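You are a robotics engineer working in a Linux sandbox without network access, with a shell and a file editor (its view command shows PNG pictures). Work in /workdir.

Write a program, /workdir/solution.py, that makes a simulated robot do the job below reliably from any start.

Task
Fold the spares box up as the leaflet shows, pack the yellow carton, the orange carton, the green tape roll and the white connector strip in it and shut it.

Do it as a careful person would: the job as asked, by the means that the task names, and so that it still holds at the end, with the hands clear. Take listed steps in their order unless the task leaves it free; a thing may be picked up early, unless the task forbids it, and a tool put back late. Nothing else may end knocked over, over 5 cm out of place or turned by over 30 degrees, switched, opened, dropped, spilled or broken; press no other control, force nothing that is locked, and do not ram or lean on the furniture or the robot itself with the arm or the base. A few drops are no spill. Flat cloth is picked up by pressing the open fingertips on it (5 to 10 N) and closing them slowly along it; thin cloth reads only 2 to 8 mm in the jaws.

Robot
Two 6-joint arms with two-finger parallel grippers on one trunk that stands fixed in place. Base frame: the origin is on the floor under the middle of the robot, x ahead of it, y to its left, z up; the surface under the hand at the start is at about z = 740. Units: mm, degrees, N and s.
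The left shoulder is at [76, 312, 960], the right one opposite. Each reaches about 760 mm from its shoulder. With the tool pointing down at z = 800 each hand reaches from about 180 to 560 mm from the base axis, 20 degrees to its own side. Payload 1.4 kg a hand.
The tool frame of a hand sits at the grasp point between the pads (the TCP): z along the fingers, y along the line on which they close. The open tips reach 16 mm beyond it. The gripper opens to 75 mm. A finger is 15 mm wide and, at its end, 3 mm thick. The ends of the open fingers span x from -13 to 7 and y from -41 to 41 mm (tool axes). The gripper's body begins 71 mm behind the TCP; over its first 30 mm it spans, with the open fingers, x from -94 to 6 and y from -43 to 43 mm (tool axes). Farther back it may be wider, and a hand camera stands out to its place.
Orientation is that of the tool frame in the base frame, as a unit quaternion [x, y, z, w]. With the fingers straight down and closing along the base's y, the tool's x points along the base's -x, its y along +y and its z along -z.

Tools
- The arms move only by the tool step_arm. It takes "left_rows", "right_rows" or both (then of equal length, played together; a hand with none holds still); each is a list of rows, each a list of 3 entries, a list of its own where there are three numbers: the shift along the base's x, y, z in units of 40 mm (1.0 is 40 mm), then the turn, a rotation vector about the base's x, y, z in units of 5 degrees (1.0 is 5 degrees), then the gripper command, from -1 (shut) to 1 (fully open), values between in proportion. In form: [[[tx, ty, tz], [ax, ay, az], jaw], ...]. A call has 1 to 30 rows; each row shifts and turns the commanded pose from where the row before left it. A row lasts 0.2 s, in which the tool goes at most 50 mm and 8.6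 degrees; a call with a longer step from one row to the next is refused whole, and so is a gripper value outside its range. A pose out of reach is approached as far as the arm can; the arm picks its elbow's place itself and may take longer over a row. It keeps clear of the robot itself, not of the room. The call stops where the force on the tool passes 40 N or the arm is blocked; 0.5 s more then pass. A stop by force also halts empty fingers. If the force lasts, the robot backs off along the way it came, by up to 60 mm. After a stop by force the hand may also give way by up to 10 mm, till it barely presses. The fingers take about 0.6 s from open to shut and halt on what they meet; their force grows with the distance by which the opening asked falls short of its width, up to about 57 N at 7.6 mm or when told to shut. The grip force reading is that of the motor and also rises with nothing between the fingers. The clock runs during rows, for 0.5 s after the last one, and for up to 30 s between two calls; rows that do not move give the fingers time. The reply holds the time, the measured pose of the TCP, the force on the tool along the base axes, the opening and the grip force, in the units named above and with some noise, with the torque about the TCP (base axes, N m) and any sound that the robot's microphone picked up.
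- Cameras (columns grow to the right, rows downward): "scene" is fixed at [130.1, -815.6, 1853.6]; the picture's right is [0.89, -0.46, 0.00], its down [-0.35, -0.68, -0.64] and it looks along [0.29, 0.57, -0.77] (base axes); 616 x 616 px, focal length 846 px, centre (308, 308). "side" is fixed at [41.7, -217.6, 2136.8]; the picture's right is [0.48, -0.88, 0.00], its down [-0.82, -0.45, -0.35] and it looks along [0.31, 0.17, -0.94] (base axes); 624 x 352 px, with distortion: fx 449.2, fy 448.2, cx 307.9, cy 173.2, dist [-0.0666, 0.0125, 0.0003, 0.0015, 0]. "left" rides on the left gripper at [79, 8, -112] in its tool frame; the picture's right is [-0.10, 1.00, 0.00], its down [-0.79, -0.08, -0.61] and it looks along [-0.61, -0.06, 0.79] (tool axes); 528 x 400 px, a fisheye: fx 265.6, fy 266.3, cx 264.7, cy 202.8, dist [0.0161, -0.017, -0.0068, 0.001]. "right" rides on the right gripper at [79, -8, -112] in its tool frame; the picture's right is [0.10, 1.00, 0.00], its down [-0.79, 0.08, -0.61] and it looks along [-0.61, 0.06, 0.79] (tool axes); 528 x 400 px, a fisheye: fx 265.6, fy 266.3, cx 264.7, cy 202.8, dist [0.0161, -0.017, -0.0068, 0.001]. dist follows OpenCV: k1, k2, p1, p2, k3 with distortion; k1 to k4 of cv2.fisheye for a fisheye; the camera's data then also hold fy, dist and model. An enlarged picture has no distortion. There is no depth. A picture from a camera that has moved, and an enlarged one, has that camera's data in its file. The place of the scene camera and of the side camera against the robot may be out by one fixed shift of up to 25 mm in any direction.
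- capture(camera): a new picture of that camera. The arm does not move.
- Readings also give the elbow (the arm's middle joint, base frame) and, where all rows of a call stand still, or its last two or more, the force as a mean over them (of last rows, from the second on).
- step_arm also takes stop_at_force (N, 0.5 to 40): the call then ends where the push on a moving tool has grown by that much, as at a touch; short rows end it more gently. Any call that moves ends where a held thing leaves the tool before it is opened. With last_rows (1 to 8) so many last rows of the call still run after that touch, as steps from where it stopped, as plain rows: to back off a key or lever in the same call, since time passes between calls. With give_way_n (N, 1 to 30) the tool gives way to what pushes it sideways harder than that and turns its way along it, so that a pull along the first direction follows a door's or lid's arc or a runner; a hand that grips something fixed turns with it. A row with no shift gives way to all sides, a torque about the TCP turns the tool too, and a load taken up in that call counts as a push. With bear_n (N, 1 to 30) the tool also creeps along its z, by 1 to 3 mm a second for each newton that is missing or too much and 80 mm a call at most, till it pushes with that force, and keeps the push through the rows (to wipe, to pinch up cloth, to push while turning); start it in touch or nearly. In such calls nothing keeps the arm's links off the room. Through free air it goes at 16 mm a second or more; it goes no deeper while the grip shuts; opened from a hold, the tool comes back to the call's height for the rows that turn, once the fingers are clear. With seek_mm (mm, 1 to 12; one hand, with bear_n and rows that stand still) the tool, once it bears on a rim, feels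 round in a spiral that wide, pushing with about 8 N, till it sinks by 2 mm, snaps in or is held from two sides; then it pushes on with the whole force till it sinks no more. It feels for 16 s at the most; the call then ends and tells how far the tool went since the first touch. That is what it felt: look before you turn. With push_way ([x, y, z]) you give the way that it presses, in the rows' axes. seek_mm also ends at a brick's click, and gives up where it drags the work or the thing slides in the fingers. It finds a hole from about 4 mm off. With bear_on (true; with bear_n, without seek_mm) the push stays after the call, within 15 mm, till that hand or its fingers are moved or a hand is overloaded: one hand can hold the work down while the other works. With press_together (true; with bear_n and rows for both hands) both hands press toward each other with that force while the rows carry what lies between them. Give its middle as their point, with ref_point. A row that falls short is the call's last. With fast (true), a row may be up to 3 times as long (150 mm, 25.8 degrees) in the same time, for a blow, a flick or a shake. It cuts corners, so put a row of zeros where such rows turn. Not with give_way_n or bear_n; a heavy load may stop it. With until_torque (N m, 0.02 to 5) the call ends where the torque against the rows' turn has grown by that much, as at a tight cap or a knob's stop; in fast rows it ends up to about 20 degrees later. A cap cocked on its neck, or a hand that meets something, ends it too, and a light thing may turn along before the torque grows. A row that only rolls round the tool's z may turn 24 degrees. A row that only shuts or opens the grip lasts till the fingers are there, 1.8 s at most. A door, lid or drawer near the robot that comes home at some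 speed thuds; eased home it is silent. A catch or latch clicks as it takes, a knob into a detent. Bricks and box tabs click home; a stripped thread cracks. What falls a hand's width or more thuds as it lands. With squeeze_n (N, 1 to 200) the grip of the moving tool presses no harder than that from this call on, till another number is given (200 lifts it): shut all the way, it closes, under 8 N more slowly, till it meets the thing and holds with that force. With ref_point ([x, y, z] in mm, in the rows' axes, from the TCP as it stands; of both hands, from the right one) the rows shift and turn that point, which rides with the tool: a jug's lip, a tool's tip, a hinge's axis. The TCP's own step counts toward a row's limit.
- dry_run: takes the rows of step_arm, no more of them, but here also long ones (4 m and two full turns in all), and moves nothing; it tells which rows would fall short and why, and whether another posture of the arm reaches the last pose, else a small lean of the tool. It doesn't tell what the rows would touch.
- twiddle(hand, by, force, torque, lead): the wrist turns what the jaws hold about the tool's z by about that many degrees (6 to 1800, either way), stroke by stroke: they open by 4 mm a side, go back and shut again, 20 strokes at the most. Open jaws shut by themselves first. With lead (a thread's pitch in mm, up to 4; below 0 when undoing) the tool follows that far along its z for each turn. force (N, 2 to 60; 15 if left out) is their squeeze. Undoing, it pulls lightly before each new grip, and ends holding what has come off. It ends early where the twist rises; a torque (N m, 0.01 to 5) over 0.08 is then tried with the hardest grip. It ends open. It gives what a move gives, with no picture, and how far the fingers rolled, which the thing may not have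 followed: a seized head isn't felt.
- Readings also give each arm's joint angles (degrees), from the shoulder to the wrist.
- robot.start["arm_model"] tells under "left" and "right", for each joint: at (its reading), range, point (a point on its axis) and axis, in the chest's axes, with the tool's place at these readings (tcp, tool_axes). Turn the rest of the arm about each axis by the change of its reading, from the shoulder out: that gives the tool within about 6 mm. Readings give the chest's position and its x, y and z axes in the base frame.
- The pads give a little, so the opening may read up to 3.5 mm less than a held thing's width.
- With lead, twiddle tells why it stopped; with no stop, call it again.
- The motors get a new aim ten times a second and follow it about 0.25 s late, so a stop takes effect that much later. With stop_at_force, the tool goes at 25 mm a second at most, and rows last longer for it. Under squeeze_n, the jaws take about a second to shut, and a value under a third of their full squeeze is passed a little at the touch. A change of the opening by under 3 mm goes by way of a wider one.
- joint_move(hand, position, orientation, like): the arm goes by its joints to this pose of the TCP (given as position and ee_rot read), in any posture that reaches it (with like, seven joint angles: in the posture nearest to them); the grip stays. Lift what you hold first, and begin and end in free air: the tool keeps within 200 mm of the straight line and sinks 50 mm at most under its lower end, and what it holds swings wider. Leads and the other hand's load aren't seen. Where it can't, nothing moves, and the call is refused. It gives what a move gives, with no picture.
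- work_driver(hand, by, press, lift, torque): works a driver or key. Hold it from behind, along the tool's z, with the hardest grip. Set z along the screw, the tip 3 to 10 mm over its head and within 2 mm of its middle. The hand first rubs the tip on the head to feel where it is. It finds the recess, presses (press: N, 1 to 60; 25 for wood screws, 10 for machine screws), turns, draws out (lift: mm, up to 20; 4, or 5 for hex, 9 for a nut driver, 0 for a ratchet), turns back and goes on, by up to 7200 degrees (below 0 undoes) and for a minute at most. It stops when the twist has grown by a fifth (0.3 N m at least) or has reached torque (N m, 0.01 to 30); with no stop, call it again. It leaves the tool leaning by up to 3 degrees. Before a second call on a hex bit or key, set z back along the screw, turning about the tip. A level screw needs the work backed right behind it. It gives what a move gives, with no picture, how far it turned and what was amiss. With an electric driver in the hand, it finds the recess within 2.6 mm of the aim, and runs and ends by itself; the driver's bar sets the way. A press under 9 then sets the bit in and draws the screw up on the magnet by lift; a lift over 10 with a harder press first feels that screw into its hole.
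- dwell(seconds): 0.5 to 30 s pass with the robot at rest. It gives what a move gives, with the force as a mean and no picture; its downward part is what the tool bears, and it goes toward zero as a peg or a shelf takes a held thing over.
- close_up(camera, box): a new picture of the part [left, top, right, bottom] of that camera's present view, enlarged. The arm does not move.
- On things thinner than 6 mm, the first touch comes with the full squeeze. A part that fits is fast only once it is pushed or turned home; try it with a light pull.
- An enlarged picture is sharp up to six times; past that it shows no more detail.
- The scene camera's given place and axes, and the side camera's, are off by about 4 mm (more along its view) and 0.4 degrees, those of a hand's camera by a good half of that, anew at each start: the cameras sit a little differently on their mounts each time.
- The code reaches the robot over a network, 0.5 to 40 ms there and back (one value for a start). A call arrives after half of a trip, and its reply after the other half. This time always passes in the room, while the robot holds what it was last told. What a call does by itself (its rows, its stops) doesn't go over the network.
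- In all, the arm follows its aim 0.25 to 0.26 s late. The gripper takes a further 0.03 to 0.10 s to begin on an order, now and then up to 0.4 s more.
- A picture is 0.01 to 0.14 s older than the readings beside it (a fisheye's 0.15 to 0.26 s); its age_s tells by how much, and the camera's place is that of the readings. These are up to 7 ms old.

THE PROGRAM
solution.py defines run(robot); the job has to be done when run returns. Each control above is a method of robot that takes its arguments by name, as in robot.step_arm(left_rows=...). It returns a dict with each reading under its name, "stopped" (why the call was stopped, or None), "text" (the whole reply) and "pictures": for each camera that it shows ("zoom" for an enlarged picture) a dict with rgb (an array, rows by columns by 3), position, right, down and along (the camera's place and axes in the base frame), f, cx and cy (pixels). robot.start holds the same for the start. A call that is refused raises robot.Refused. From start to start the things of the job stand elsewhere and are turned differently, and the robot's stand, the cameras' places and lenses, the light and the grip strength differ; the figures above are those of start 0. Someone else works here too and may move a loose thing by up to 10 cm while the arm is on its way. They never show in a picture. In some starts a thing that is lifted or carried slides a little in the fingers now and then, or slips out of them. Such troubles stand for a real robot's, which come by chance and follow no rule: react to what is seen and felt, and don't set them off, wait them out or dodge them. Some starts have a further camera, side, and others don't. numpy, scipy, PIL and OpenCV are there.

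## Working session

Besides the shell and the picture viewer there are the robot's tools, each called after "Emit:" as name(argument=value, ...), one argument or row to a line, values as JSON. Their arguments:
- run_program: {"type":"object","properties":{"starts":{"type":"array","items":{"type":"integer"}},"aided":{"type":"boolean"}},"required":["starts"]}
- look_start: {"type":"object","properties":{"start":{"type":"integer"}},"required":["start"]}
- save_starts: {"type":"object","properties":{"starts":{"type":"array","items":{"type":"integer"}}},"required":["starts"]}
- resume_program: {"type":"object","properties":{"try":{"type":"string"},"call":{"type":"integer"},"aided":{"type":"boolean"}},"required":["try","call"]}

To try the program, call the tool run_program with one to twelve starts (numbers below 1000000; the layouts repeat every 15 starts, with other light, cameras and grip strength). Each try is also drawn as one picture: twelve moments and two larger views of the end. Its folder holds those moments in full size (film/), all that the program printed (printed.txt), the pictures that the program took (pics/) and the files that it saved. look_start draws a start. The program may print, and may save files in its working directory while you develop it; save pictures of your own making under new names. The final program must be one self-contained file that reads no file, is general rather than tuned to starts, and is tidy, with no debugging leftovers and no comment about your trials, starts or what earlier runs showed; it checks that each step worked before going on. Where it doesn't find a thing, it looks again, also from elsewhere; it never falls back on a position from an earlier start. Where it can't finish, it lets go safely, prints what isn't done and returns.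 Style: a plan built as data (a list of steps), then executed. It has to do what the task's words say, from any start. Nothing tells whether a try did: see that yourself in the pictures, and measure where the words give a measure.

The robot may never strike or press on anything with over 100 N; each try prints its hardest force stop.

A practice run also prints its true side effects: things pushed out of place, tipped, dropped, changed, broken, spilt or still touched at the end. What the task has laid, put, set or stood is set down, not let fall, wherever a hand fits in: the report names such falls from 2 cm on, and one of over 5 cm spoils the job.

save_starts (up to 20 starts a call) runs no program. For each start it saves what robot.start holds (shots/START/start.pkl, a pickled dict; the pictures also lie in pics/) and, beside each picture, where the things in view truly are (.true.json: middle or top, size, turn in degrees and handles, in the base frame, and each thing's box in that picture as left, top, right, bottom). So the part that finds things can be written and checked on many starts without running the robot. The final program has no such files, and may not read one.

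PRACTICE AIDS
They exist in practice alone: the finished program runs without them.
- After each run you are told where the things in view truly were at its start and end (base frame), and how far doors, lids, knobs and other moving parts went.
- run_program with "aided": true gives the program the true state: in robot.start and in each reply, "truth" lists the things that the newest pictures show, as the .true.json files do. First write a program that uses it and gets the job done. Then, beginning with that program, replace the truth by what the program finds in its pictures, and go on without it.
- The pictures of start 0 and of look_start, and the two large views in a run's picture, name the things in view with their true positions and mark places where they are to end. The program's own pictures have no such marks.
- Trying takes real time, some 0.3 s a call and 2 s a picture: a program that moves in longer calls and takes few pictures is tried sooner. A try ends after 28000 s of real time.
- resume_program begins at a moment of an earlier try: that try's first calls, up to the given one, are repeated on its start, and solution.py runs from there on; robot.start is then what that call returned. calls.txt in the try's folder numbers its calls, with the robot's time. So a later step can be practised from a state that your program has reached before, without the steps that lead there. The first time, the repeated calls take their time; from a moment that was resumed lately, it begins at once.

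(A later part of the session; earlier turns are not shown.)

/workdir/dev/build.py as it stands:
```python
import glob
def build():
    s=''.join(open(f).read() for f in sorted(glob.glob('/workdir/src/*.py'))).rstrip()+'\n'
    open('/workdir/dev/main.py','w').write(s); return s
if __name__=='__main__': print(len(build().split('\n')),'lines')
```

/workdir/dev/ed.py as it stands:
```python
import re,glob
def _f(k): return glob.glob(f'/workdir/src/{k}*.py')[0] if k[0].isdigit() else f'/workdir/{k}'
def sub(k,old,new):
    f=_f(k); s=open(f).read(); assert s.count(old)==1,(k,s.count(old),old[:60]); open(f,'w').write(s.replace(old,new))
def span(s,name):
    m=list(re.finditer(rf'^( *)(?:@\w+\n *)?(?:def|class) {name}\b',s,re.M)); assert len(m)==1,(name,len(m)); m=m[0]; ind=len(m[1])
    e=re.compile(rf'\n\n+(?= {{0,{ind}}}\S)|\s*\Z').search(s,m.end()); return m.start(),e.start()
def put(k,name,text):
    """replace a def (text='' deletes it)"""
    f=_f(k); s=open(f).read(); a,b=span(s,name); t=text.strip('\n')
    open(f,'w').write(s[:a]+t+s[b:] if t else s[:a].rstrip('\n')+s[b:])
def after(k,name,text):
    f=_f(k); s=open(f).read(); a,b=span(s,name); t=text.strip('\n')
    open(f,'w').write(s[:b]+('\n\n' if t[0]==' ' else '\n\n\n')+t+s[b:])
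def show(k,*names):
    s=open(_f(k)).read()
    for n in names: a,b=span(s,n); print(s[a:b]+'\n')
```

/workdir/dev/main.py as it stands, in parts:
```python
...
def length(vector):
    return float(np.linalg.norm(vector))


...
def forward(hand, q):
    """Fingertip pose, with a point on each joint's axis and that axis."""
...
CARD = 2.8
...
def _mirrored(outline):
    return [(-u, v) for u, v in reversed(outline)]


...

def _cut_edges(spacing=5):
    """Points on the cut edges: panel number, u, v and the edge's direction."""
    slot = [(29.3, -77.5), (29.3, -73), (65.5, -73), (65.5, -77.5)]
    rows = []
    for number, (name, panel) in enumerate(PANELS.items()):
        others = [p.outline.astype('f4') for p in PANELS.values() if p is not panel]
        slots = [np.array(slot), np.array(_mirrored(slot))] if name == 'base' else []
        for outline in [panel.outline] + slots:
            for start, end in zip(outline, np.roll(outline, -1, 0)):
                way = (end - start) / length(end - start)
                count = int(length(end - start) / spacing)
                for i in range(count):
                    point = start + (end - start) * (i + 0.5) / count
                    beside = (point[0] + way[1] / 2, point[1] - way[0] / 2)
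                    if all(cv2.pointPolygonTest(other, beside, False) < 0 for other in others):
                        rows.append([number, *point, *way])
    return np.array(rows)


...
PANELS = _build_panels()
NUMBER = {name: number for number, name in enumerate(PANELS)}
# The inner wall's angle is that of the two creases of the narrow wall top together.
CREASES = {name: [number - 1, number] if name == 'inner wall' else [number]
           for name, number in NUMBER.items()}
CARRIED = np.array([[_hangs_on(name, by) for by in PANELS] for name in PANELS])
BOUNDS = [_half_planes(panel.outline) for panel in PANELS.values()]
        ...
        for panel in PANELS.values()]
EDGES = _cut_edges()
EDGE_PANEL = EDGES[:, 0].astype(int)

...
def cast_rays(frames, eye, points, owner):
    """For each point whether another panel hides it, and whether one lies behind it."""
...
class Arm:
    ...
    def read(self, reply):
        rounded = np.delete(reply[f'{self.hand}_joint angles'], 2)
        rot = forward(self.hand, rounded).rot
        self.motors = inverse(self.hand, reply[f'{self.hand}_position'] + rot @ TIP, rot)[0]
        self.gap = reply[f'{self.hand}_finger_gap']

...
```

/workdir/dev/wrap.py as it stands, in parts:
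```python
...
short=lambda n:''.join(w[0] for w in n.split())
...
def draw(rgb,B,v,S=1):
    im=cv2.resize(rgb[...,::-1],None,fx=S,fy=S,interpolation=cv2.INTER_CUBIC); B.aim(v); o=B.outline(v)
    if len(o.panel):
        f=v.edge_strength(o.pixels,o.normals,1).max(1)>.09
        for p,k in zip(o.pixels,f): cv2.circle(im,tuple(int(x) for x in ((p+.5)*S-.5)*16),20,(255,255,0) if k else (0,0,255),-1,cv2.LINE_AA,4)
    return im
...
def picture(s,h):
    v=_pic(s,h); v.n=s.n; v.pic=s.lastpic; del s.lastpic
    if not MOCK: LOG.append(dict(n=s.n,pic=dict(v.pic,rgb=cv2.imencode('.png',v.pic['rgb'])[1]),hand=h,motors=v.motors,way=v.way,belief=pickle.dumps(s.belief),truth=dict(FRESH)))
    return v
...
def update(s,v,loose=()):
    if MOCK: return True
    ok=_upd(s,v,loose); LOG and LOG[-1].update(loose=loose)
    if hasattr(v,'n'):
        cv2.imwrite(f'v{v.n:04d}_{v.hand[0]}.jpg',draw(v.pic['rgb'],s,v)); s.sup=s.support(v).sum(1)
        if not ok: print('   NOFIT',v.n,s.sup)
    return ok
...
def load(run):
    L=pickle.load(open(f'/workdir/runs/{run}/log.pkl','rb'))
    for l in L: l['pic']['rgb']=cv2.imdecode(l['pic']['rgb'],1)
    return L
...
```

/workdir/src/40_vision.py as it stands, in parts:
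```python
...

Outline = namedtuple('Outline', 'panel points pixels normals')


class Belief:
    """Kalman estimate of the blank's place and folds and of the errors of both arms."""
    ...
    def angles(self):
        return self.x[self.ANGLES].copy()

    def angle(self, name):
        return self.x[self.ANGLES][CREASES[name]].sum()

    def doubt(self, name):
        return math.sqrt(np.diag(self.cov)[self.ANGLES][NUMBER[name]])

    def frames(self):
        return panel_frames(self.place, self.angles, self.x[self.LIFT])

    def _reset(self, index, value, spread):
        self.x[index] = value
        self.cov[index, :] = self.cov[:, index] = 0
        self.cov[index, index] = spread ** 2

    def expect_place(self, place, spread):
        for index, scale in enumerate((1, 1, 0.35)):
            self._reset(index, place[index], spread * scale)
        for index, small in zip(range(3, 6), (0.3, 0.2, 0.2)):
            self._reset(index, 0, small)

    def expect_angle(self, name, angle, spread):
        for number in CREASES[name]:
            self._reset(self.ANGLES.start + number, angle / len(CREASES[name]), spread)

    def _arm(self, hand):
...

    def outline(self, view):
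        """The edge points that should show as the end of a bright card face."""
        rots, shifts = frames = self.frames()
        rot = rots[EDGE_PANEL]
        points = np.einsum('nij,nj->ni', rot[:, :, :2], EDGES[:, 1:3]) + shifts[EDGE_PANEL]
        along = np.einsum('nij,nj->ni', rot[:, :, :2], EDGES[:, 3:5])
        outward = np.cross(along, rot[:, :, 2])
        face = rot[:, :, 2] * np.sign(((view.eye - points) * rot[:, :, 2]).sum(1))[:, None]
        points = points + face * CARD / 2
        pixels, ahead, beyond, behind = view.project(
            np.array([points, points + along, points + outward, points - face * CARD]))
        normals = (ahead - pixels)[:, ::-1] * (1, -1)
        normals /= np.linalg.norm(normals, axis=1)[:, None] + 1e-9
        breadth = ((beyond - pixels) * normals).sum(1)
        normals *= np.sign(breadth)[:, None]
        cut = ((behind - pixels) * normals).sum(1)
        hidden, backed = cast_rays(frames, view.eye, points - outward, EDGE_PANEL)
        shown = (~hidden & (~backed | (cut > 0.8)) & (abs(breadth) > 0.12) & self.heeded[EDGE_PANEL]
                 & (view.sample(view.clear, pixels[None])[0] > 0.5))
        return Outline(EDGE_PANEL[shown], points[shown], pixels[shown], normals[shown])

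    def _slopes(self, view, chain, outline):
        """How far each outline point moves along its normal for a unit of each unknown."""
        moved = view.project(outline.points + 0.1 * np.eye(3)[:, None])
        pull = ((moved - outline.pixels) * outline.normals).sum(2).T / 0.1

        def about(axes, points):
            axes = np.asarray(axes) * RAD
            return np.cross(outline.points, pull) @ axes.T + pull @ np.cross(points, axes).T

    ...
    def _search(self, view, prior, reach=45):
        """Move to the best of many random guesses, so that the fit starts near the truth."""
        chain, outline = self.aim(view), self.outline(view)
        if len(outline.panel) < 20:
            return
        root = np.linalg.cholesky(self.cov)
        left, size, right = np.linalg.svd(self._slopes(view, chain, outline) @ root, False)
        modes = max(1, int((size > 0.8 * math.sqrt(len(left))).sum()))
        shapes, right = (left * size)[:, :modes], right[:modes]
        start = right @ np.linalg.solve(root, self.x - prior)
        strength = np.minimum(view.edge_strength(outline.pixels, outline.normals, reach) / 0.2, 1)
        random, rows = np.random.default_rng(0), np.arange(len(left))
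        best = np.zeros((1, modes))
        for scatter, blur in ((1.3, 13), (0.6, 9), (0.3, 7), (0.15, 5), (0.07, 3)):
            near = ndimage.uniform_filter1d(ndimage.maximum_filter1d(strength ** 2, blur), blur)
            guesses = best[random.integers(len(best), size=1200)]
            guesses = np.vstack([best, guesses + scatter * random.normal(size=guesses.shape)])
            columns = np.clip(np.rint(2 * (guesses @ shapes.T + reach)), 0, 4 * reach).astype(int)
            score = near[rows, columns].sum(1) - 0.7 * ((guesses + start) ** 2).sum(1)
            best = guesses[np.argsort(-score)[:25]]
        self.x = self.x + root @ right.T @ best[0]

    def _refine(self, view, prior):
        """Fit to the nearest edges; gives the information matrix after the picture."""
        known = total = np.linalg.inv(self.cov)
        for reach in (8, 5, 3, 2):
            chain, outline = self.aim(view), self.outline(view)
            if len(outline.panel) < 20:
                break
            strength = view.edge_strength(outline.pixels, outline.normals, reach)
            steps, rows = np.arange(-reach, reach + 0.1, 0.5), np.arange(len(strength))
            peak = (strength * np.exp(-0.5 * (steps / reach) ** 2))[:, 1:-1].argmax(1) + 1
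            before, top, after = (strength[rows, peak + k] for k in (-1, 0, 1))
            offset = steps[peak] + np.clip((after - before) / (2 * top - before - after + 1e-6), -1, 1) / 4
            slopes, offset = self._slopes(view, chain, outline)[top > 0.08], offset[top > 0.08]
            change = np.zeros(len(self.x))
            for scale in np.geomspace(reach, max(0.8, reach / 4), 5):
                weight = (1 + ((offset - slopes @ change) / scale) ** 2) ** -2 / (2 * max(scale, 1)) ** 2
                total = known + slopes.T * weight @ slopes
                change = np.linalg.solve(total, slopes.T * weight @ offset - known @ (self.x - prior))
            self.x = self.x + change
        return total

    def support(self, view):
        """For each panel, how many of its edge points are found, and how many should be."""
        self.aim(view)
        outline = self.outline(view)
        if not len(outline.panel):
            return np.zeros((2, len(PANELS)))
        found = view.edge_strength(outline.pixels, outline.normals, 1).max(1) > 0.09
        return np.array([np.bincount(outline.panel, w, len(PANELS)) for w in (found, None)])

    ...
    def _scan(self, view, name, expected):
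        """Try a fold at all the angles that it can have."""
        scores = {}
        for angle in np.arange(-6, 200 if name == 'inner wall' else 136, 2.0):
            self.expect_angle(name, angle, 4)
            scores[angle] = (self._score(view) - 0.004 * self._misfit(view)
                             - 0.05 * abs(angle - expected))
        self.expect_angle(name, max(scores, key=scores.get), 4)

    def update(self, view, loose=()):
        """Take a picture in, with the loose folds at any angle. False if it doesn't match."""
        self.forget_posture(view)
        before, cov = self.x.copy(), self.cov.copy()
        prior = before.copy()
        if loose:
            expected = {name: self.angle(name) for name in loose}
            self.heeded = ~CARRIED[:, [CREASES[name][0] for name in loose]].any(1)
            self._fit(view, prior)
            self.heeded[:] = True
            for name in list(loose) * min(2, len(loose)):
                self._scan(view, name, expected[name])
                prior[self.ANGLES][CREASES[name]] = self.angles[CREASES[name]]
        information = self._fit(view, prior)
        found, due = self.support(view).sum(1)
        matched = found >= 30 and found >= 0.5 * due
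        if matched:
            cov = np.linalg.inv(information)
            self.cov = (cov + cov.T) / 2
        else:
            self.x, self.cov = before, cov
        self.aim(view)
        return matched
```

View /workdir/dev/a.png

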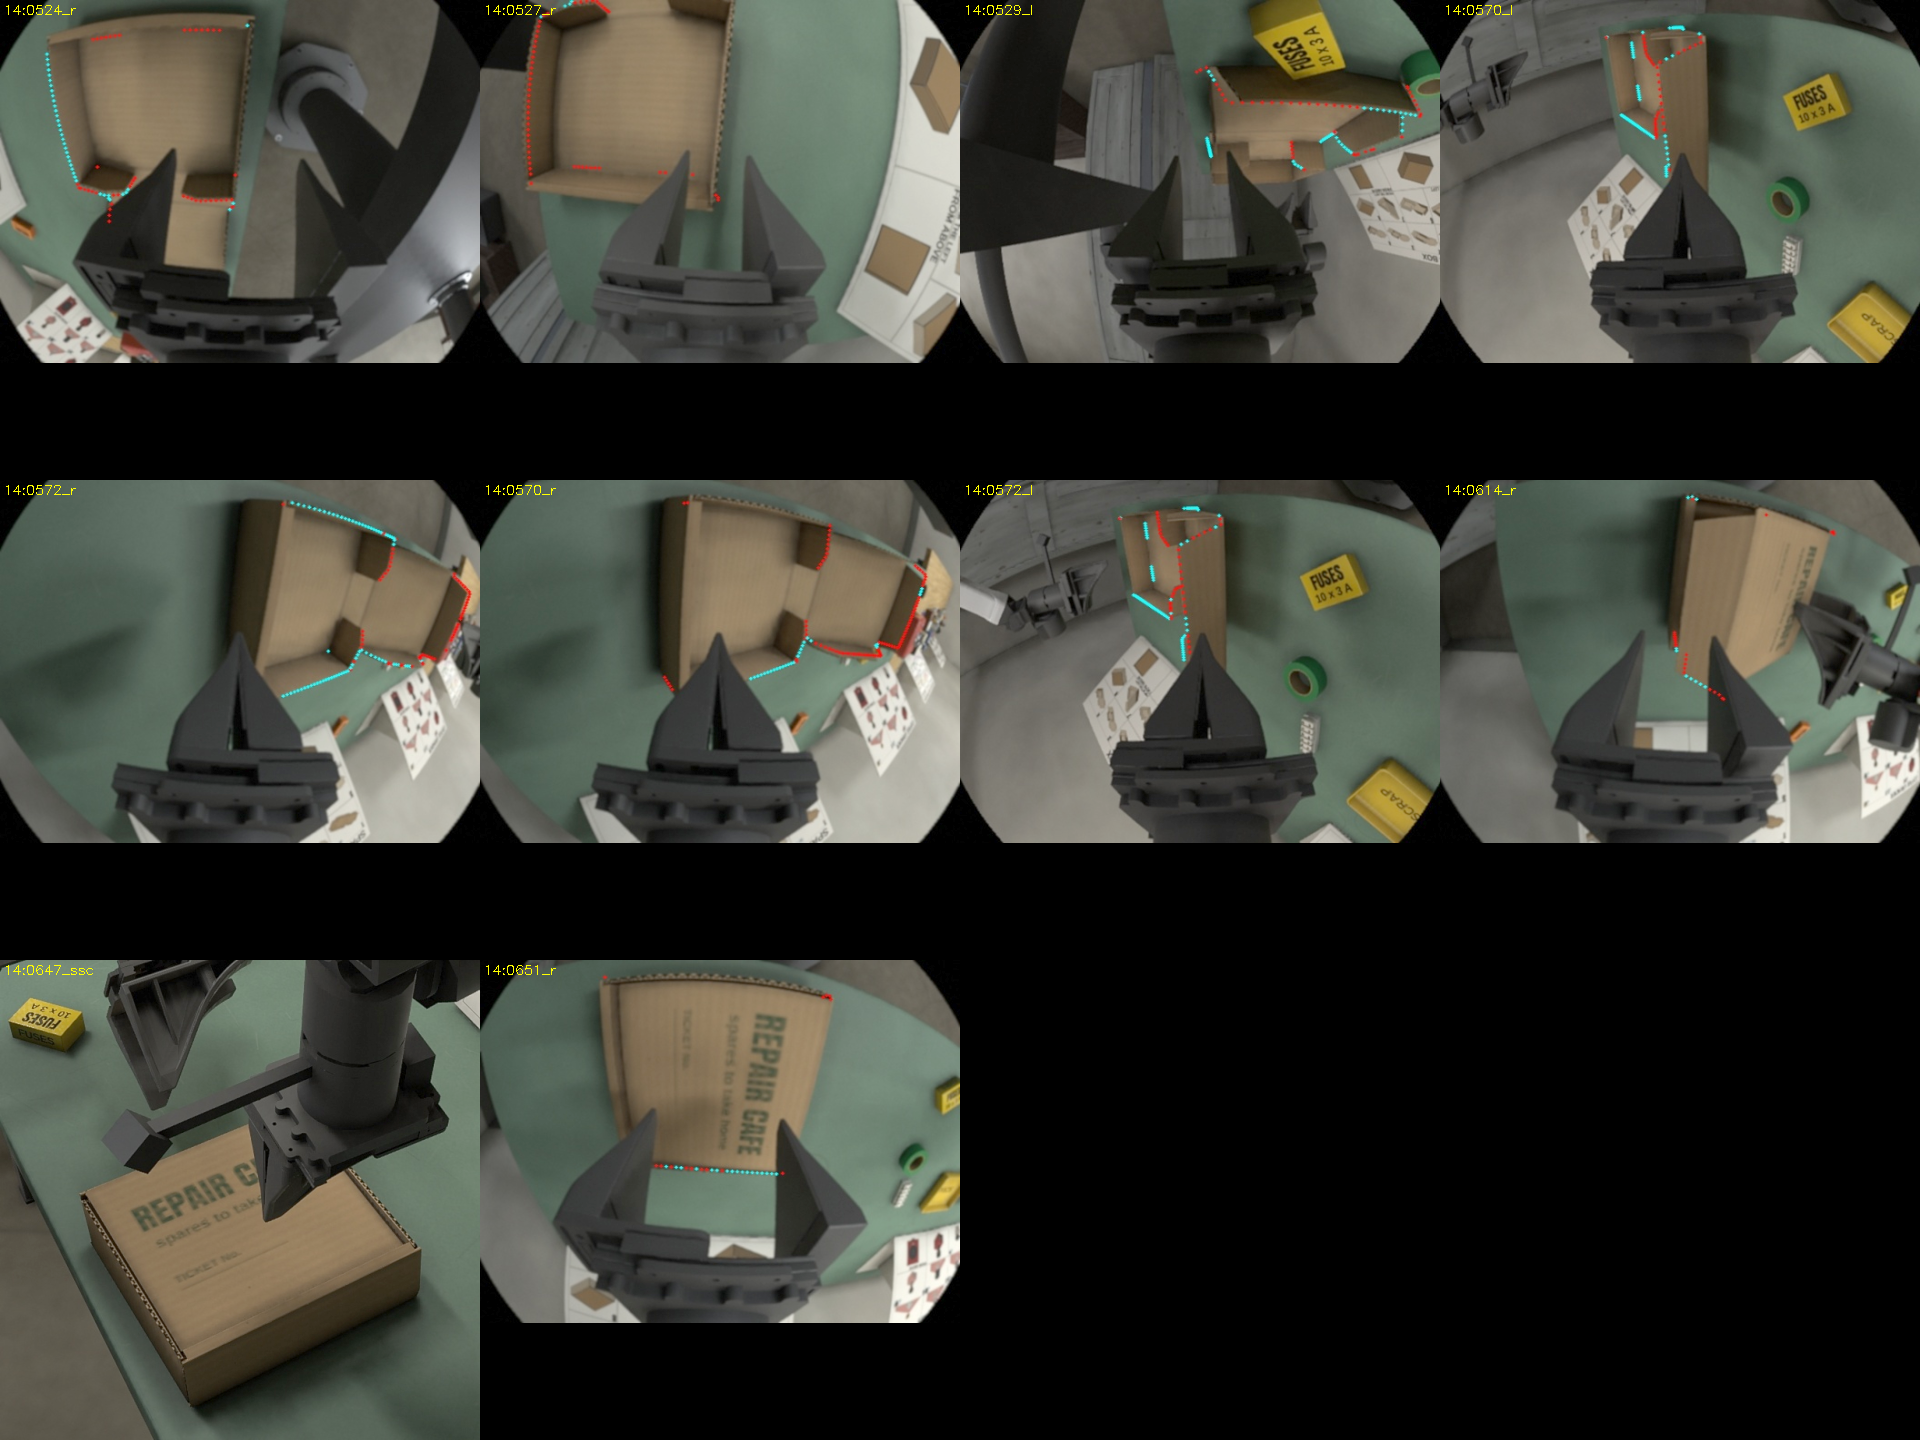

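```bash
cd /workdir/dev && cp -r ../src /tmp/src_bak1 && python3 - <<'EOF'
from ed import *
put('30','_cut_edges','''
def _edge_points(spacing=5):
    """Points round the panels: panel number, u, v, direction, and the crease's number if on one."""
    slot = [(29.3, -77.5), (29.3, -73), (65.5, -73), (65.5, -77.5)]
    outlines = [panel.outline.astype('f4') for panel in PANELS.values()]
    rows = []
    for number, outline in [*enumerate(outlines), (0, np.array(slot)), (0, np.array(_mirrored(slot)))]:
        for start, end in zip(outline, np.roll(outline, -1, 0)):
            way, count = (end - start) / length(end - start), int(length(end - start) / spacing)
            for i in range(count):
                point = start + (end - start) * (i + 0.5) / count
                beside = (point[0] + way[1] / 2, point[1] - way[0] / 2)
                crease = max((max(number, k) for k, other in enumerate(outlines)
                              if k != number and cv2.pointPolygonTest(other, beside, False) >= 0), default=0)
                if not crease or i % 2 == (number == crease):
                    rows.append([number, *point, *way, crease])
    return np.array(rows)
''')
sub('30','''# The inner wall's angle is that of the two creases of the narrow wall top together.
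CREASES = {name: [number - 1, number] if name == 'inner wall' else [number]
           for name, number in NUMBER.items()}
''','')
sub('30','''EDGES = _cut_edges()
EDGE_PANEL = EDGES[:, 0].astype(int)''','''EDGES = _edge_points()
EDGE_PANEL, EDGE_CREASE = EDGES[:, [0, 5]].astype(int).T''')
sub('30','backed\n\n\n\n','backed\n\n\n')
put('40','View','''
# Kinds of edge: the end of a bright face, card against something else, card against card.
FACE_END, SILHOUETTE, SHADE = range(3)
Outline = namedtuple('Outline', 'panel kind points pixels normals')
GRIPPER_IN_VIEW = np.array([(172, 140), (356, 140), (470, 285), (415, 400), (113, 400), (58, 285)])


class View:
    """A hand camera's picture with the colour maps that the fits work on."""

    def __init__(self, picture, hand, motors, way):
        self.hand, self.motors, self.way = hand, motors.copy(), way.copy()
        self.focal = np.array([picture['f'], picture['fy']])
        self.centre = np.array([picture['cx'], picture['cy']])
        self.lens = np.array([*picture['dist'][::-1], 1.0])
        chain = forward(hand, motors)
        axes = np.array([picture['right'], picture['down'], picture['along']], float).T
        self.mount = chain.rot.T @ axes, chain.rot.T @ (picture['position'] - chain.tip)
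        self.rot, self.eye = axes, np.array(picture['position'], float)

        red, green, blue = cv2.split(cv2.GaussianBlur(picture['rgb'].astype('f4'), (0, 0), 0.7) + 2)
        self.light = np.log(green + 8)
        self.warm, self.blue = np.log(red / green), np.log(blue / green)
        self.card = (abs(self.warm - 0.26) < 0.15) & (abs(self.blue + 0.45) < 0.25)
        self.mat = (abs(self.warm + 0.2) < 0.13) & (abs(self.blue + 0.2) < 0.13)
        self.brown = 2.5 * red - 1.5 * green
        grey = ((abs(self.warm - 0.02) < 0.09) & (self.blue > -0.16) | (green < 14)).astype('u1')
        self.grey = cv2.morphologyEx(grey, cv2.MORPH_OPEN, np.ones((5, 5), 'u1'))
        gripper = self.grey * cv2.fillPoly((green < 8).astype('u1'), [GRIPPER_IN_VIEW], 1)
        self.clear = (cv2.dilate(gripper, np.ones((9, 9), 'u1')) == 0).astype('f4')

    def project(self, points):
        x, y, z = np.moveaxis((points - self.eye) @ self.rot, -1, 0)
        across = np.hypot(x, y) + 1e-9
        angle = np.minimum(np.arctan2(across, z), 1.5)
        scale = angle * np.polyval(self.lens, angle * angle) / across
        return np.stack([x * scale, y * scale], -1) * self.focal + self.centre

    @staticmethod
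    def sample(image, pixels):
        return cv2.remap(image.astype('f4', copy=False), pixels.astype('f4'), None, cv2.INTER_LINEAR)

    def edge_strength(self, outline, reach):
        """How much each half-pixel step along each normal looks like that kind of edge."""
        steps = np.arange(-reach - 3, reach + 3.1, 0.5)
        line = outline.pixels[:, None] + outline.normals[:, None] * steps[:, None]
        brown, tan, light, card, clear = (self.sample(image, line) for image in (
            self.brown, self.warm - self.blue / 2, self.light, self.card, self.clear))
        strength = np.choose(outline.kind[:, None], [
            (brown[:, 4:-8] - brown[:, 8:-4]) / (abs(brown[:, 1:-11]) + 25),
            (tan[:, 3:-9] - tan[:, 9:-3]) * 0.7 * (1 - 0.6 * card[:, 12:]),
            abs(light[:, 4:-8] - light[:, 8:-4]) * card[:, 11:-1]])
        return np.maximum(strength, 0) * card[:, 1:-11] * (clear[:, 12:] > 0.99)
''')
sub('40','''Outline = namedtuple('Outline', 'panel points pixels normals')


''','')
put('40','outline','''
    def outline(self, view):
        """The edge points that should show in the picture."""
        rots, shifts = frames = self.frames()
        rot, fold = rots[EDGE_PANEL], self.angles[EDGE_CREASE] * (EDGE_CREASE > 0)
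        points = np.einsum('nij,nj->ni', rot[:, :, :2], EDGES[:, 1:3]) + shifts[EDGE_PANEL]
        along = np.einsum('nij,nj->ni', rot[:, :, :2], EDGES[:, 3:5])
        outward = np.cross(along, rot[:, :, 2])
        inside = np.sign(((view.eye - points) * rot[:, :, 2]).sum(1))[:, None]
        face = rot[:, :, 2] * inside
        across = np.cross(along, view.eye - points) * inside
        across /= np.linalg.norm(across, axis=1)[:, None] + 1e-9
        breadth, cut = (across * outward).sum(1), -CARD * np.minimum((across * face).sum(1), 0)
        points += CARD / 2 * (face - outward * (np.minimum(fold, 90) / 90)[:, None] * (inside > 0))

        hidden = cast_rays(frames, view.eye, points - 2 * outward, EDGE_PANEL)[0]
        covered, backed = cast_rays(frames, view.eye, points + across * (cut + 2)[:, None], EDGE_PANEL)
        backed |= covered
        bright = (EDGE_CREASE == 0) & (face[:, 2] > 0.55) & (breadth > 0.15) & (~backed | (cut > 0.7))
        kind = np.where(bright, FACE_END, np.where(backed, SHADE, SILHOUETTE))
        points += across * (cut * (kind == SILHOUETTE) * np.where(EDGE_CREASE, 0.5, 1))[:, None]
        pixels, beyond = view.project(np.array([points, points + across]))
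        normals = (view.project(points + along) - pixels)[:, ::-1] * (1, -1)
        normals *= (np.sign(((beyond - pixels) * normals).sum(1))
                    / (np.linalg.norm(normals, axis=1) + 1e-9))[:, None]
        shown = (~hidden & self.heeded[EDGE_PANEL] & ((EDGE_CREASE == 0) | (fold > 40))
                 & ((kind != SHADE) | (breadth > 0.15)) & (view.sample(view.clear, pixels[None])[0] > 0.5))
        return Outline(EDGE_PANEL[shown], kind[shown], points[shown], pixels[shown], normals[shown])
''')
s=open('/workdir/src/40_vision.py').read().replace('edge_strength(outline.pixels, outline.normals,','edge_strength(outline,'); open('/workdir/src/40_vision.py','w').write(s)
sub('40','''[CREASES[name]].sum()''','''[NUMBER[name]]''')
put('40','doubt','')
put('40','expect_angle','''
    def expect_angle(self, name, angle, spread):
        self._reset(self.ANGLES.start + NUMBER[name], angle, spread)
''')
sub('40','[CREASES[name][0] for','[NUMBER[name] for')
sub('40','prior[self.ANGLES][CREASES[name]] = self.angles[CREASES[name]]','prior[self.ANGLES][NUMBER[name]] = self.angle(name)')
sub('40',"np.arange(-6, 200 if name == 'inner wall' else 136, 2.0)","np.arange(-6, 136, 2.0)")
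sub('40','''            change = np.zeros(len(self.x))
''','''            change, trust = np.zeros(len(self.x)), np.array([1, 0.6, 0.2])[outline.kind[top > 0.08]]
''')
sub('40','weight = (1 +','weight = trust * (1 +')
sub('40','''        return np.array([np.bincount(outline.panel, w, len(PANELS)) for w in (found, None)])''',
'''        due = view.sample(view.grey, (outline.pixels - 3 * outline.normals)[None])[0] < 0.5
        worth = np.where(outline.kind == SHADE, 0.5, 1)
        return np.array([np.bincount(outline.panel, worth * w, len(PANELS)) for w in (found, due | found)])''')
sub('40',"/ 0.2, 1)\n","/ 0.2, 1)\n        strength[outline.kind == SHADE] *= 0.7\n")
EOF
cat > vt.py <<'EOF'
# vt.py runs... : refit logged pictures from a perturbed prior; overlays in /tmp/vt
import sys,glob; sys.path.insert(0,'/workdir/dev')
import build; build.build()
from wrap import *
os.makedirs('/workdir/runs/000_vt',exist_ok=True); [os.remove(f) for f in glob.glob('/workdir/runs/000_vt/*')]
rng=np.random.default_rng(1); E=[]; T=[]; A=[]; pert=float(os.environ.get('PERT',8))
for run in sys.argv[1:]:
  run,*only=run.split(':'); run=os.path.basename(glob.glob(f'/workdir/runs/{run}*')[0])
  for l in load(run):
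    if only and str(l['n']) not in only: continue
    B=pickle.loads(l['belief']); B.heeded=np.ones(15,bool); loose=l.get('loose') or []; tr=l.get('all',l['truth']); b=l['truth'].get('spares box')
    if pert:
        for n in list(PANELS)[1:]:
            if n in tr: B.expect_angle(n,tr[n]['now'],2)
        B.expect_place(B.place+rng.normal(size=3)*(pert,pert,pert/4),14)
    v=View(l['pic'],l['hand'],l['motors'],l['way']); t=time.time(); ok=B.update(v,loose); sup=B.support(v); T.append(time.time()-t)
    e=B.place-[*b['centre'][:2],b['yaw']] if b else np.zeros(3); e[2]=(e[2]+180)%360-180; f,d=sup.sum(1); E.append([*e,f,f/(d+.1)])
    ae=[B.angle(n)-l['truth'][n]['now'] for n in loose if n in l['truth']]; A+=ae; s2=sup@CARRIED
    if only or not ok or length(e*(1,1,3))>11 or max(map(abs,ae),default=0)>3 or any(s2[0,NUMBER[n]]<max(6,.5*s2[1,NUMBER[n]]) for n in loose):
        print(run[:3],l['n'],ok,sup.sum(1),e,[(short(n),round(B.angle(n)),l['truth'].get(n,{}).get('now'),*s2[:,NUMBER[n]].astype(int).tolist()) for n in loose])
        cv2.imwrite(f'/workdir/runs/000_vt/v{run[:3]}_{l["n"]}.jpg',draw(l['pic']['rgb'],B,v))
E=np.array(E); print(len(E),'sd',E[:,:3].std(0),'found',np.percentile(E[:,3],[5,50]),'part',np.percentile(E[:,4]*100,[5,25,50]),'angle sd %.1f'%np.std(A),'time %.1f'%np.mean(T))
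EOF
python3 vt.py 051 074 076 078 080 083
```

```text
051 106 True [245.  275.5] [ 2.9 -3.1 -1.3] [('lfe', 4, 83.5, 11, 11)]Traceback (most recent call last):
  File "/workdir/dev/vt.py", line 21, in <module>
    cv2.imwrite(f'/workdir/runs/000_vt/v{run[:3]}_{l["n"]}.jpg',draw(l['pic']['rgb'],B,v))
                                                                ~~~~^^^^^^^^^^^^^^^^^^^^^
  File "/workdir/dev/wrap.py", line 23, in draw
    f=v.edge_strength(o.pixels,o.normals,1).max(1)>.09
      ~~~~~~~~~~~~~~~^^^^^^^^^^^^^^^^^^^^^^
TypeError: View.edge_strength() takes 3 positional arguments but 4 were given
```

```bash
cd /workdir; ls; ls dev src; wc -l src/*; cat src/10_base.py src/20_arm.py
```

```text
dev
pics
runs
shots
solution.py
src
start0
dev:
D.pkl
__pycache__
a.png
build.py
col.py
ed.py
ex.py
exp_fold.py
exp_p1.py
exp_pinch.py
g.py
id.py
id2.py
kin.py
kin0.py
main.py
mock.py
mot.py
ov.png
ov.py
p
reachmap.py
rect.py
sheet.py
t.py
t2.py
top.py
vis.py
vt.py
wrap.py

src:
10_base.py
20_arm.py
30_blank.py
40_vision.py
50_motion.py
60_cell.py
70_folds.py
80_steps.py
   74 src/10_base.py
   98 src/20_arm.py
  123 src/30_blank.py
  296 src/40_vision.py
  232 src/50_motion.py
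  230 src/60_cell.py
  367 src/70_folds.py
   26 src/80_steps.py
 1446 total
"""Fold the spares box, pack the four spares in it and shut it.

Lengths are in mm, angles in degrees, forces in N, all in the robot's base frame
unless a docstring says otherwise.
"""
import contextlib
import itertools
import math
import re
from collections import namedtuple

import cv2
import numpy as np
from scipy import ndimage
from scipy.spatial.distance import cdist


class Failed(Exception):
    """A step cannot be carried out from the present state."""


# ---------------------------------------------------------------- geometry

TABLE = 740.0
UP = np.array([0.0, 0.0, 1.0])
DOWN = np.diag([-1.0, 1.0, -1.0])
RAD = math.pi / 180


def sin(angle):
    return math.sin(angle * RAD)


def cos(angle):
    return math.cos(angle * RAD)


def atan(y, x):
    return math.atan2(y, x) / RAD


def wrap(angle):
    return (angle + 180) % 360 - 180


def rx(angle):
    c, s = cos(angle), sin(angle)
    return np.array([[1, 0, 0], [0, c, -s], [0, s, c]])


def ry(angle):
    c, s = cos(angle), sin(angle)
    return np.array([[c, 0, s], [0, 1, 0], [-s, 0, c]])


def rz(angle):
    c, s = cos(angle), sin(angle)
    return np.array([[c, -s, 0], [s, c, 0], [0, 0, 1]])


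def turn(vector):
    """Rotation matrix of a rotation vector."""
    return cv2.Rodrigues(np.asarray(vector, float) * RAD)[0]


def rotvec(matrix):
    """Rotation vector of a rotation matrix."""
    return cv2.Rodrigues(matrix)[0].ravel() / RAD


def length(vector):
    return float(np.linalg.norm(vector))


# ---------------------------------------------------------------- arm model

SIDE = {'left': 1, 'right': -1}
OTHER = {'left': 'right', 'right': 'left'}
JOINT_LOW = np.array([-148.0, -88, 2, -88, 2, -118])
JOINT_HIGH = np.array([173.0, 118, 175, 88, 178, 118])
JOINT_FRICTION = np.array([0.4, 1.5, 0.95, 1.1, 1.05, 1.0])  # as lag behind the aim
JOINT_STIFFNESS = np.array([80.0, 80, 80, 10, 10, 10]) * RAD  # N m per degree
TIP = np.array([0.0, 0.0, 16.0])  # the fingertips in the tool frame
WRIST_TO_TIP = np.array([44.0, 0.0, 182.3])
UPPER_ARM, FOREARM = 264.0, 252.24
JAW_OPEN = 75.0

Chain = namedtuple('Chain', 'tip rot points axes wrist')


def forward(hand, q):
    """Fingertip pose, with a point on each joint's axis and that axis."""
    s = SIDE[hand]
    root = np.array([60.0, 300 * s, 960])
    swing = rz(-s * q[0])
    shoulder = root + 20 * swing[:, 0]
    elbow = shoulder + swing @ ry(q[1]) @ [0, 0, UPPER_ARM]
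    pitch = elbow + swing @ ry(q[1] + q[2] - 90) @ [245, 0, 60]
    wrist = swing @ ry(q[1] + q[2] + q[3] - 180)
    centre = pitch - 74 * wrist[:, 2]
    rot = wrist @ rx(s * (q[4] - 90)) @ rz(s * q[5]) @ DOWN
    points = np.array([root, shoulder, elbow, pitch, centre, centre])
    axes = np.array([-s * UP, *[swing[:, 1]] * 3, s * wrist[:, 0], -s * rot[:, 2]])
    return Chain(centre + rot @ WRIST_TO_TIP, rot, points, axes, wrist)


def inverse(hand, tip, rot):
    """Joint angles for a fingertip pose, and their least distance from any limit."""
    s = SIDE[hand]
    x, y, z = tip - rot @ WRIST_TO_TIP - (60, 300 * s, 960)
    azimuth = atan(y, x)
    m = rz(-azimuth) @ rot @ DOWN
    pitch = atan(m[0, 2], m[2, 2])
    lean = atan(-m[1, 2], math.hypot(m[1, 0], m[1, 1]))
    out = math.hypot(x, y) - 20 + 74 * sin(pitch)
    z += 74 * cos(pitch)
    bend = (out * out + z * z - UPPER_ARM ** 2 - FOREARM ** 2) / (2 * UPPER_ARM * FOREARM)
    bend = math.acos(min(1.0, max(-1.0, bend))) / RAD
    q2 = atan(out, z) - atan(FOREARM * sin(bend), UPPER_ARM + FOREARM * cos(bend))
    q3 = bend + 13.76
    q = np.array([-s * azimuth, q2, q3, pitch - q2 - q3 + 180, 90 + s * lean,
                  s * atan(m[1, 0], m[1, 1])])
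    stretch = UPPER_ARM + FOREARM - math.hypot(out, z)
    return q, min(stretch, (q - JOINT_LOW).min(), (JOINT_HIGH - q).min())


def joint_torques(chain, point, force):
    """Torque (N m) about each joint of a force that acts at a point of the hand."""
    return (np.cross(point - chain.points, force) * chain.axes).sum(1) / 1000


def _row_of_balls(start, end, radius, count):
    return [[*p, radius] for p in np.linspace(start, end, count)]


FINGER_BALLS = np.array(_row_of_balls((1, 2, -6), (1, 12, -78), 6, 5)
                        + _row_of_balls((-8, 2, -6), (-86, 12, -78), 6, 7))
HAND_BALLS = np.array(
    [[x, y, -96, 13] for x in (-82, -57, -31, -6) for y in (-31, 0, 31)]
    + _row_of_balls((-44, 0, -125), (-44, 0, -200), 31, 4)
    + _row_of_balls((0, 0, -140), (60, 0, -140), 9, 3) + [[88, 0, -139, 26]])
WRIST_BALLS = np.array([[65, 0, 0, 46], [25, 0, 50, 44], [0, 0, 74, 44]], float)


def hand_balls(tip, rot, gap):
    """Balls (x, y, z, radius) that fill the gripper and its camera."""
    finger = FINGER_BALLS + (0, gap / 2, 0, 0)
    balls = np.vstack([finger, finger * (1, -1, 1, 1), HAND_BALLS])
    balls[:, :3] = balls[:, :3] @ rot.T + tip
    return balls


def arm_balls(hand, q, gap):
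    """Balls that fill the gripper, the wrist and the forearm."""
    chain = forward(hand, q)
    wrist = WRIST_BALLS.copy()
    wrist[:, :3] = wrist[:, :3] @ chain.wrist.T + chain.points[4]
    return np.vstack([hand_balls(chain.tip, chain.rot, gap), wrist,
                      _row_of_balls(chain.points[3], chain.points[2], 40, 6)])


def clearance(first, second):
    return (cdist(first[:, :3], second[:, :3]) - first[:, 3:] - second[:, 3]).min()


def shelf_clearance(balls):
    """Distance from the shelf on which the arms stand."""
    ahead = np.maximum(balls[:, 0] - 172, 0)
    above = np.maximum(abs(balls[:, 2] - 845) - 30, 0)
    return (np.hypot(ahead, above) - balls[:, 3]).min()
```

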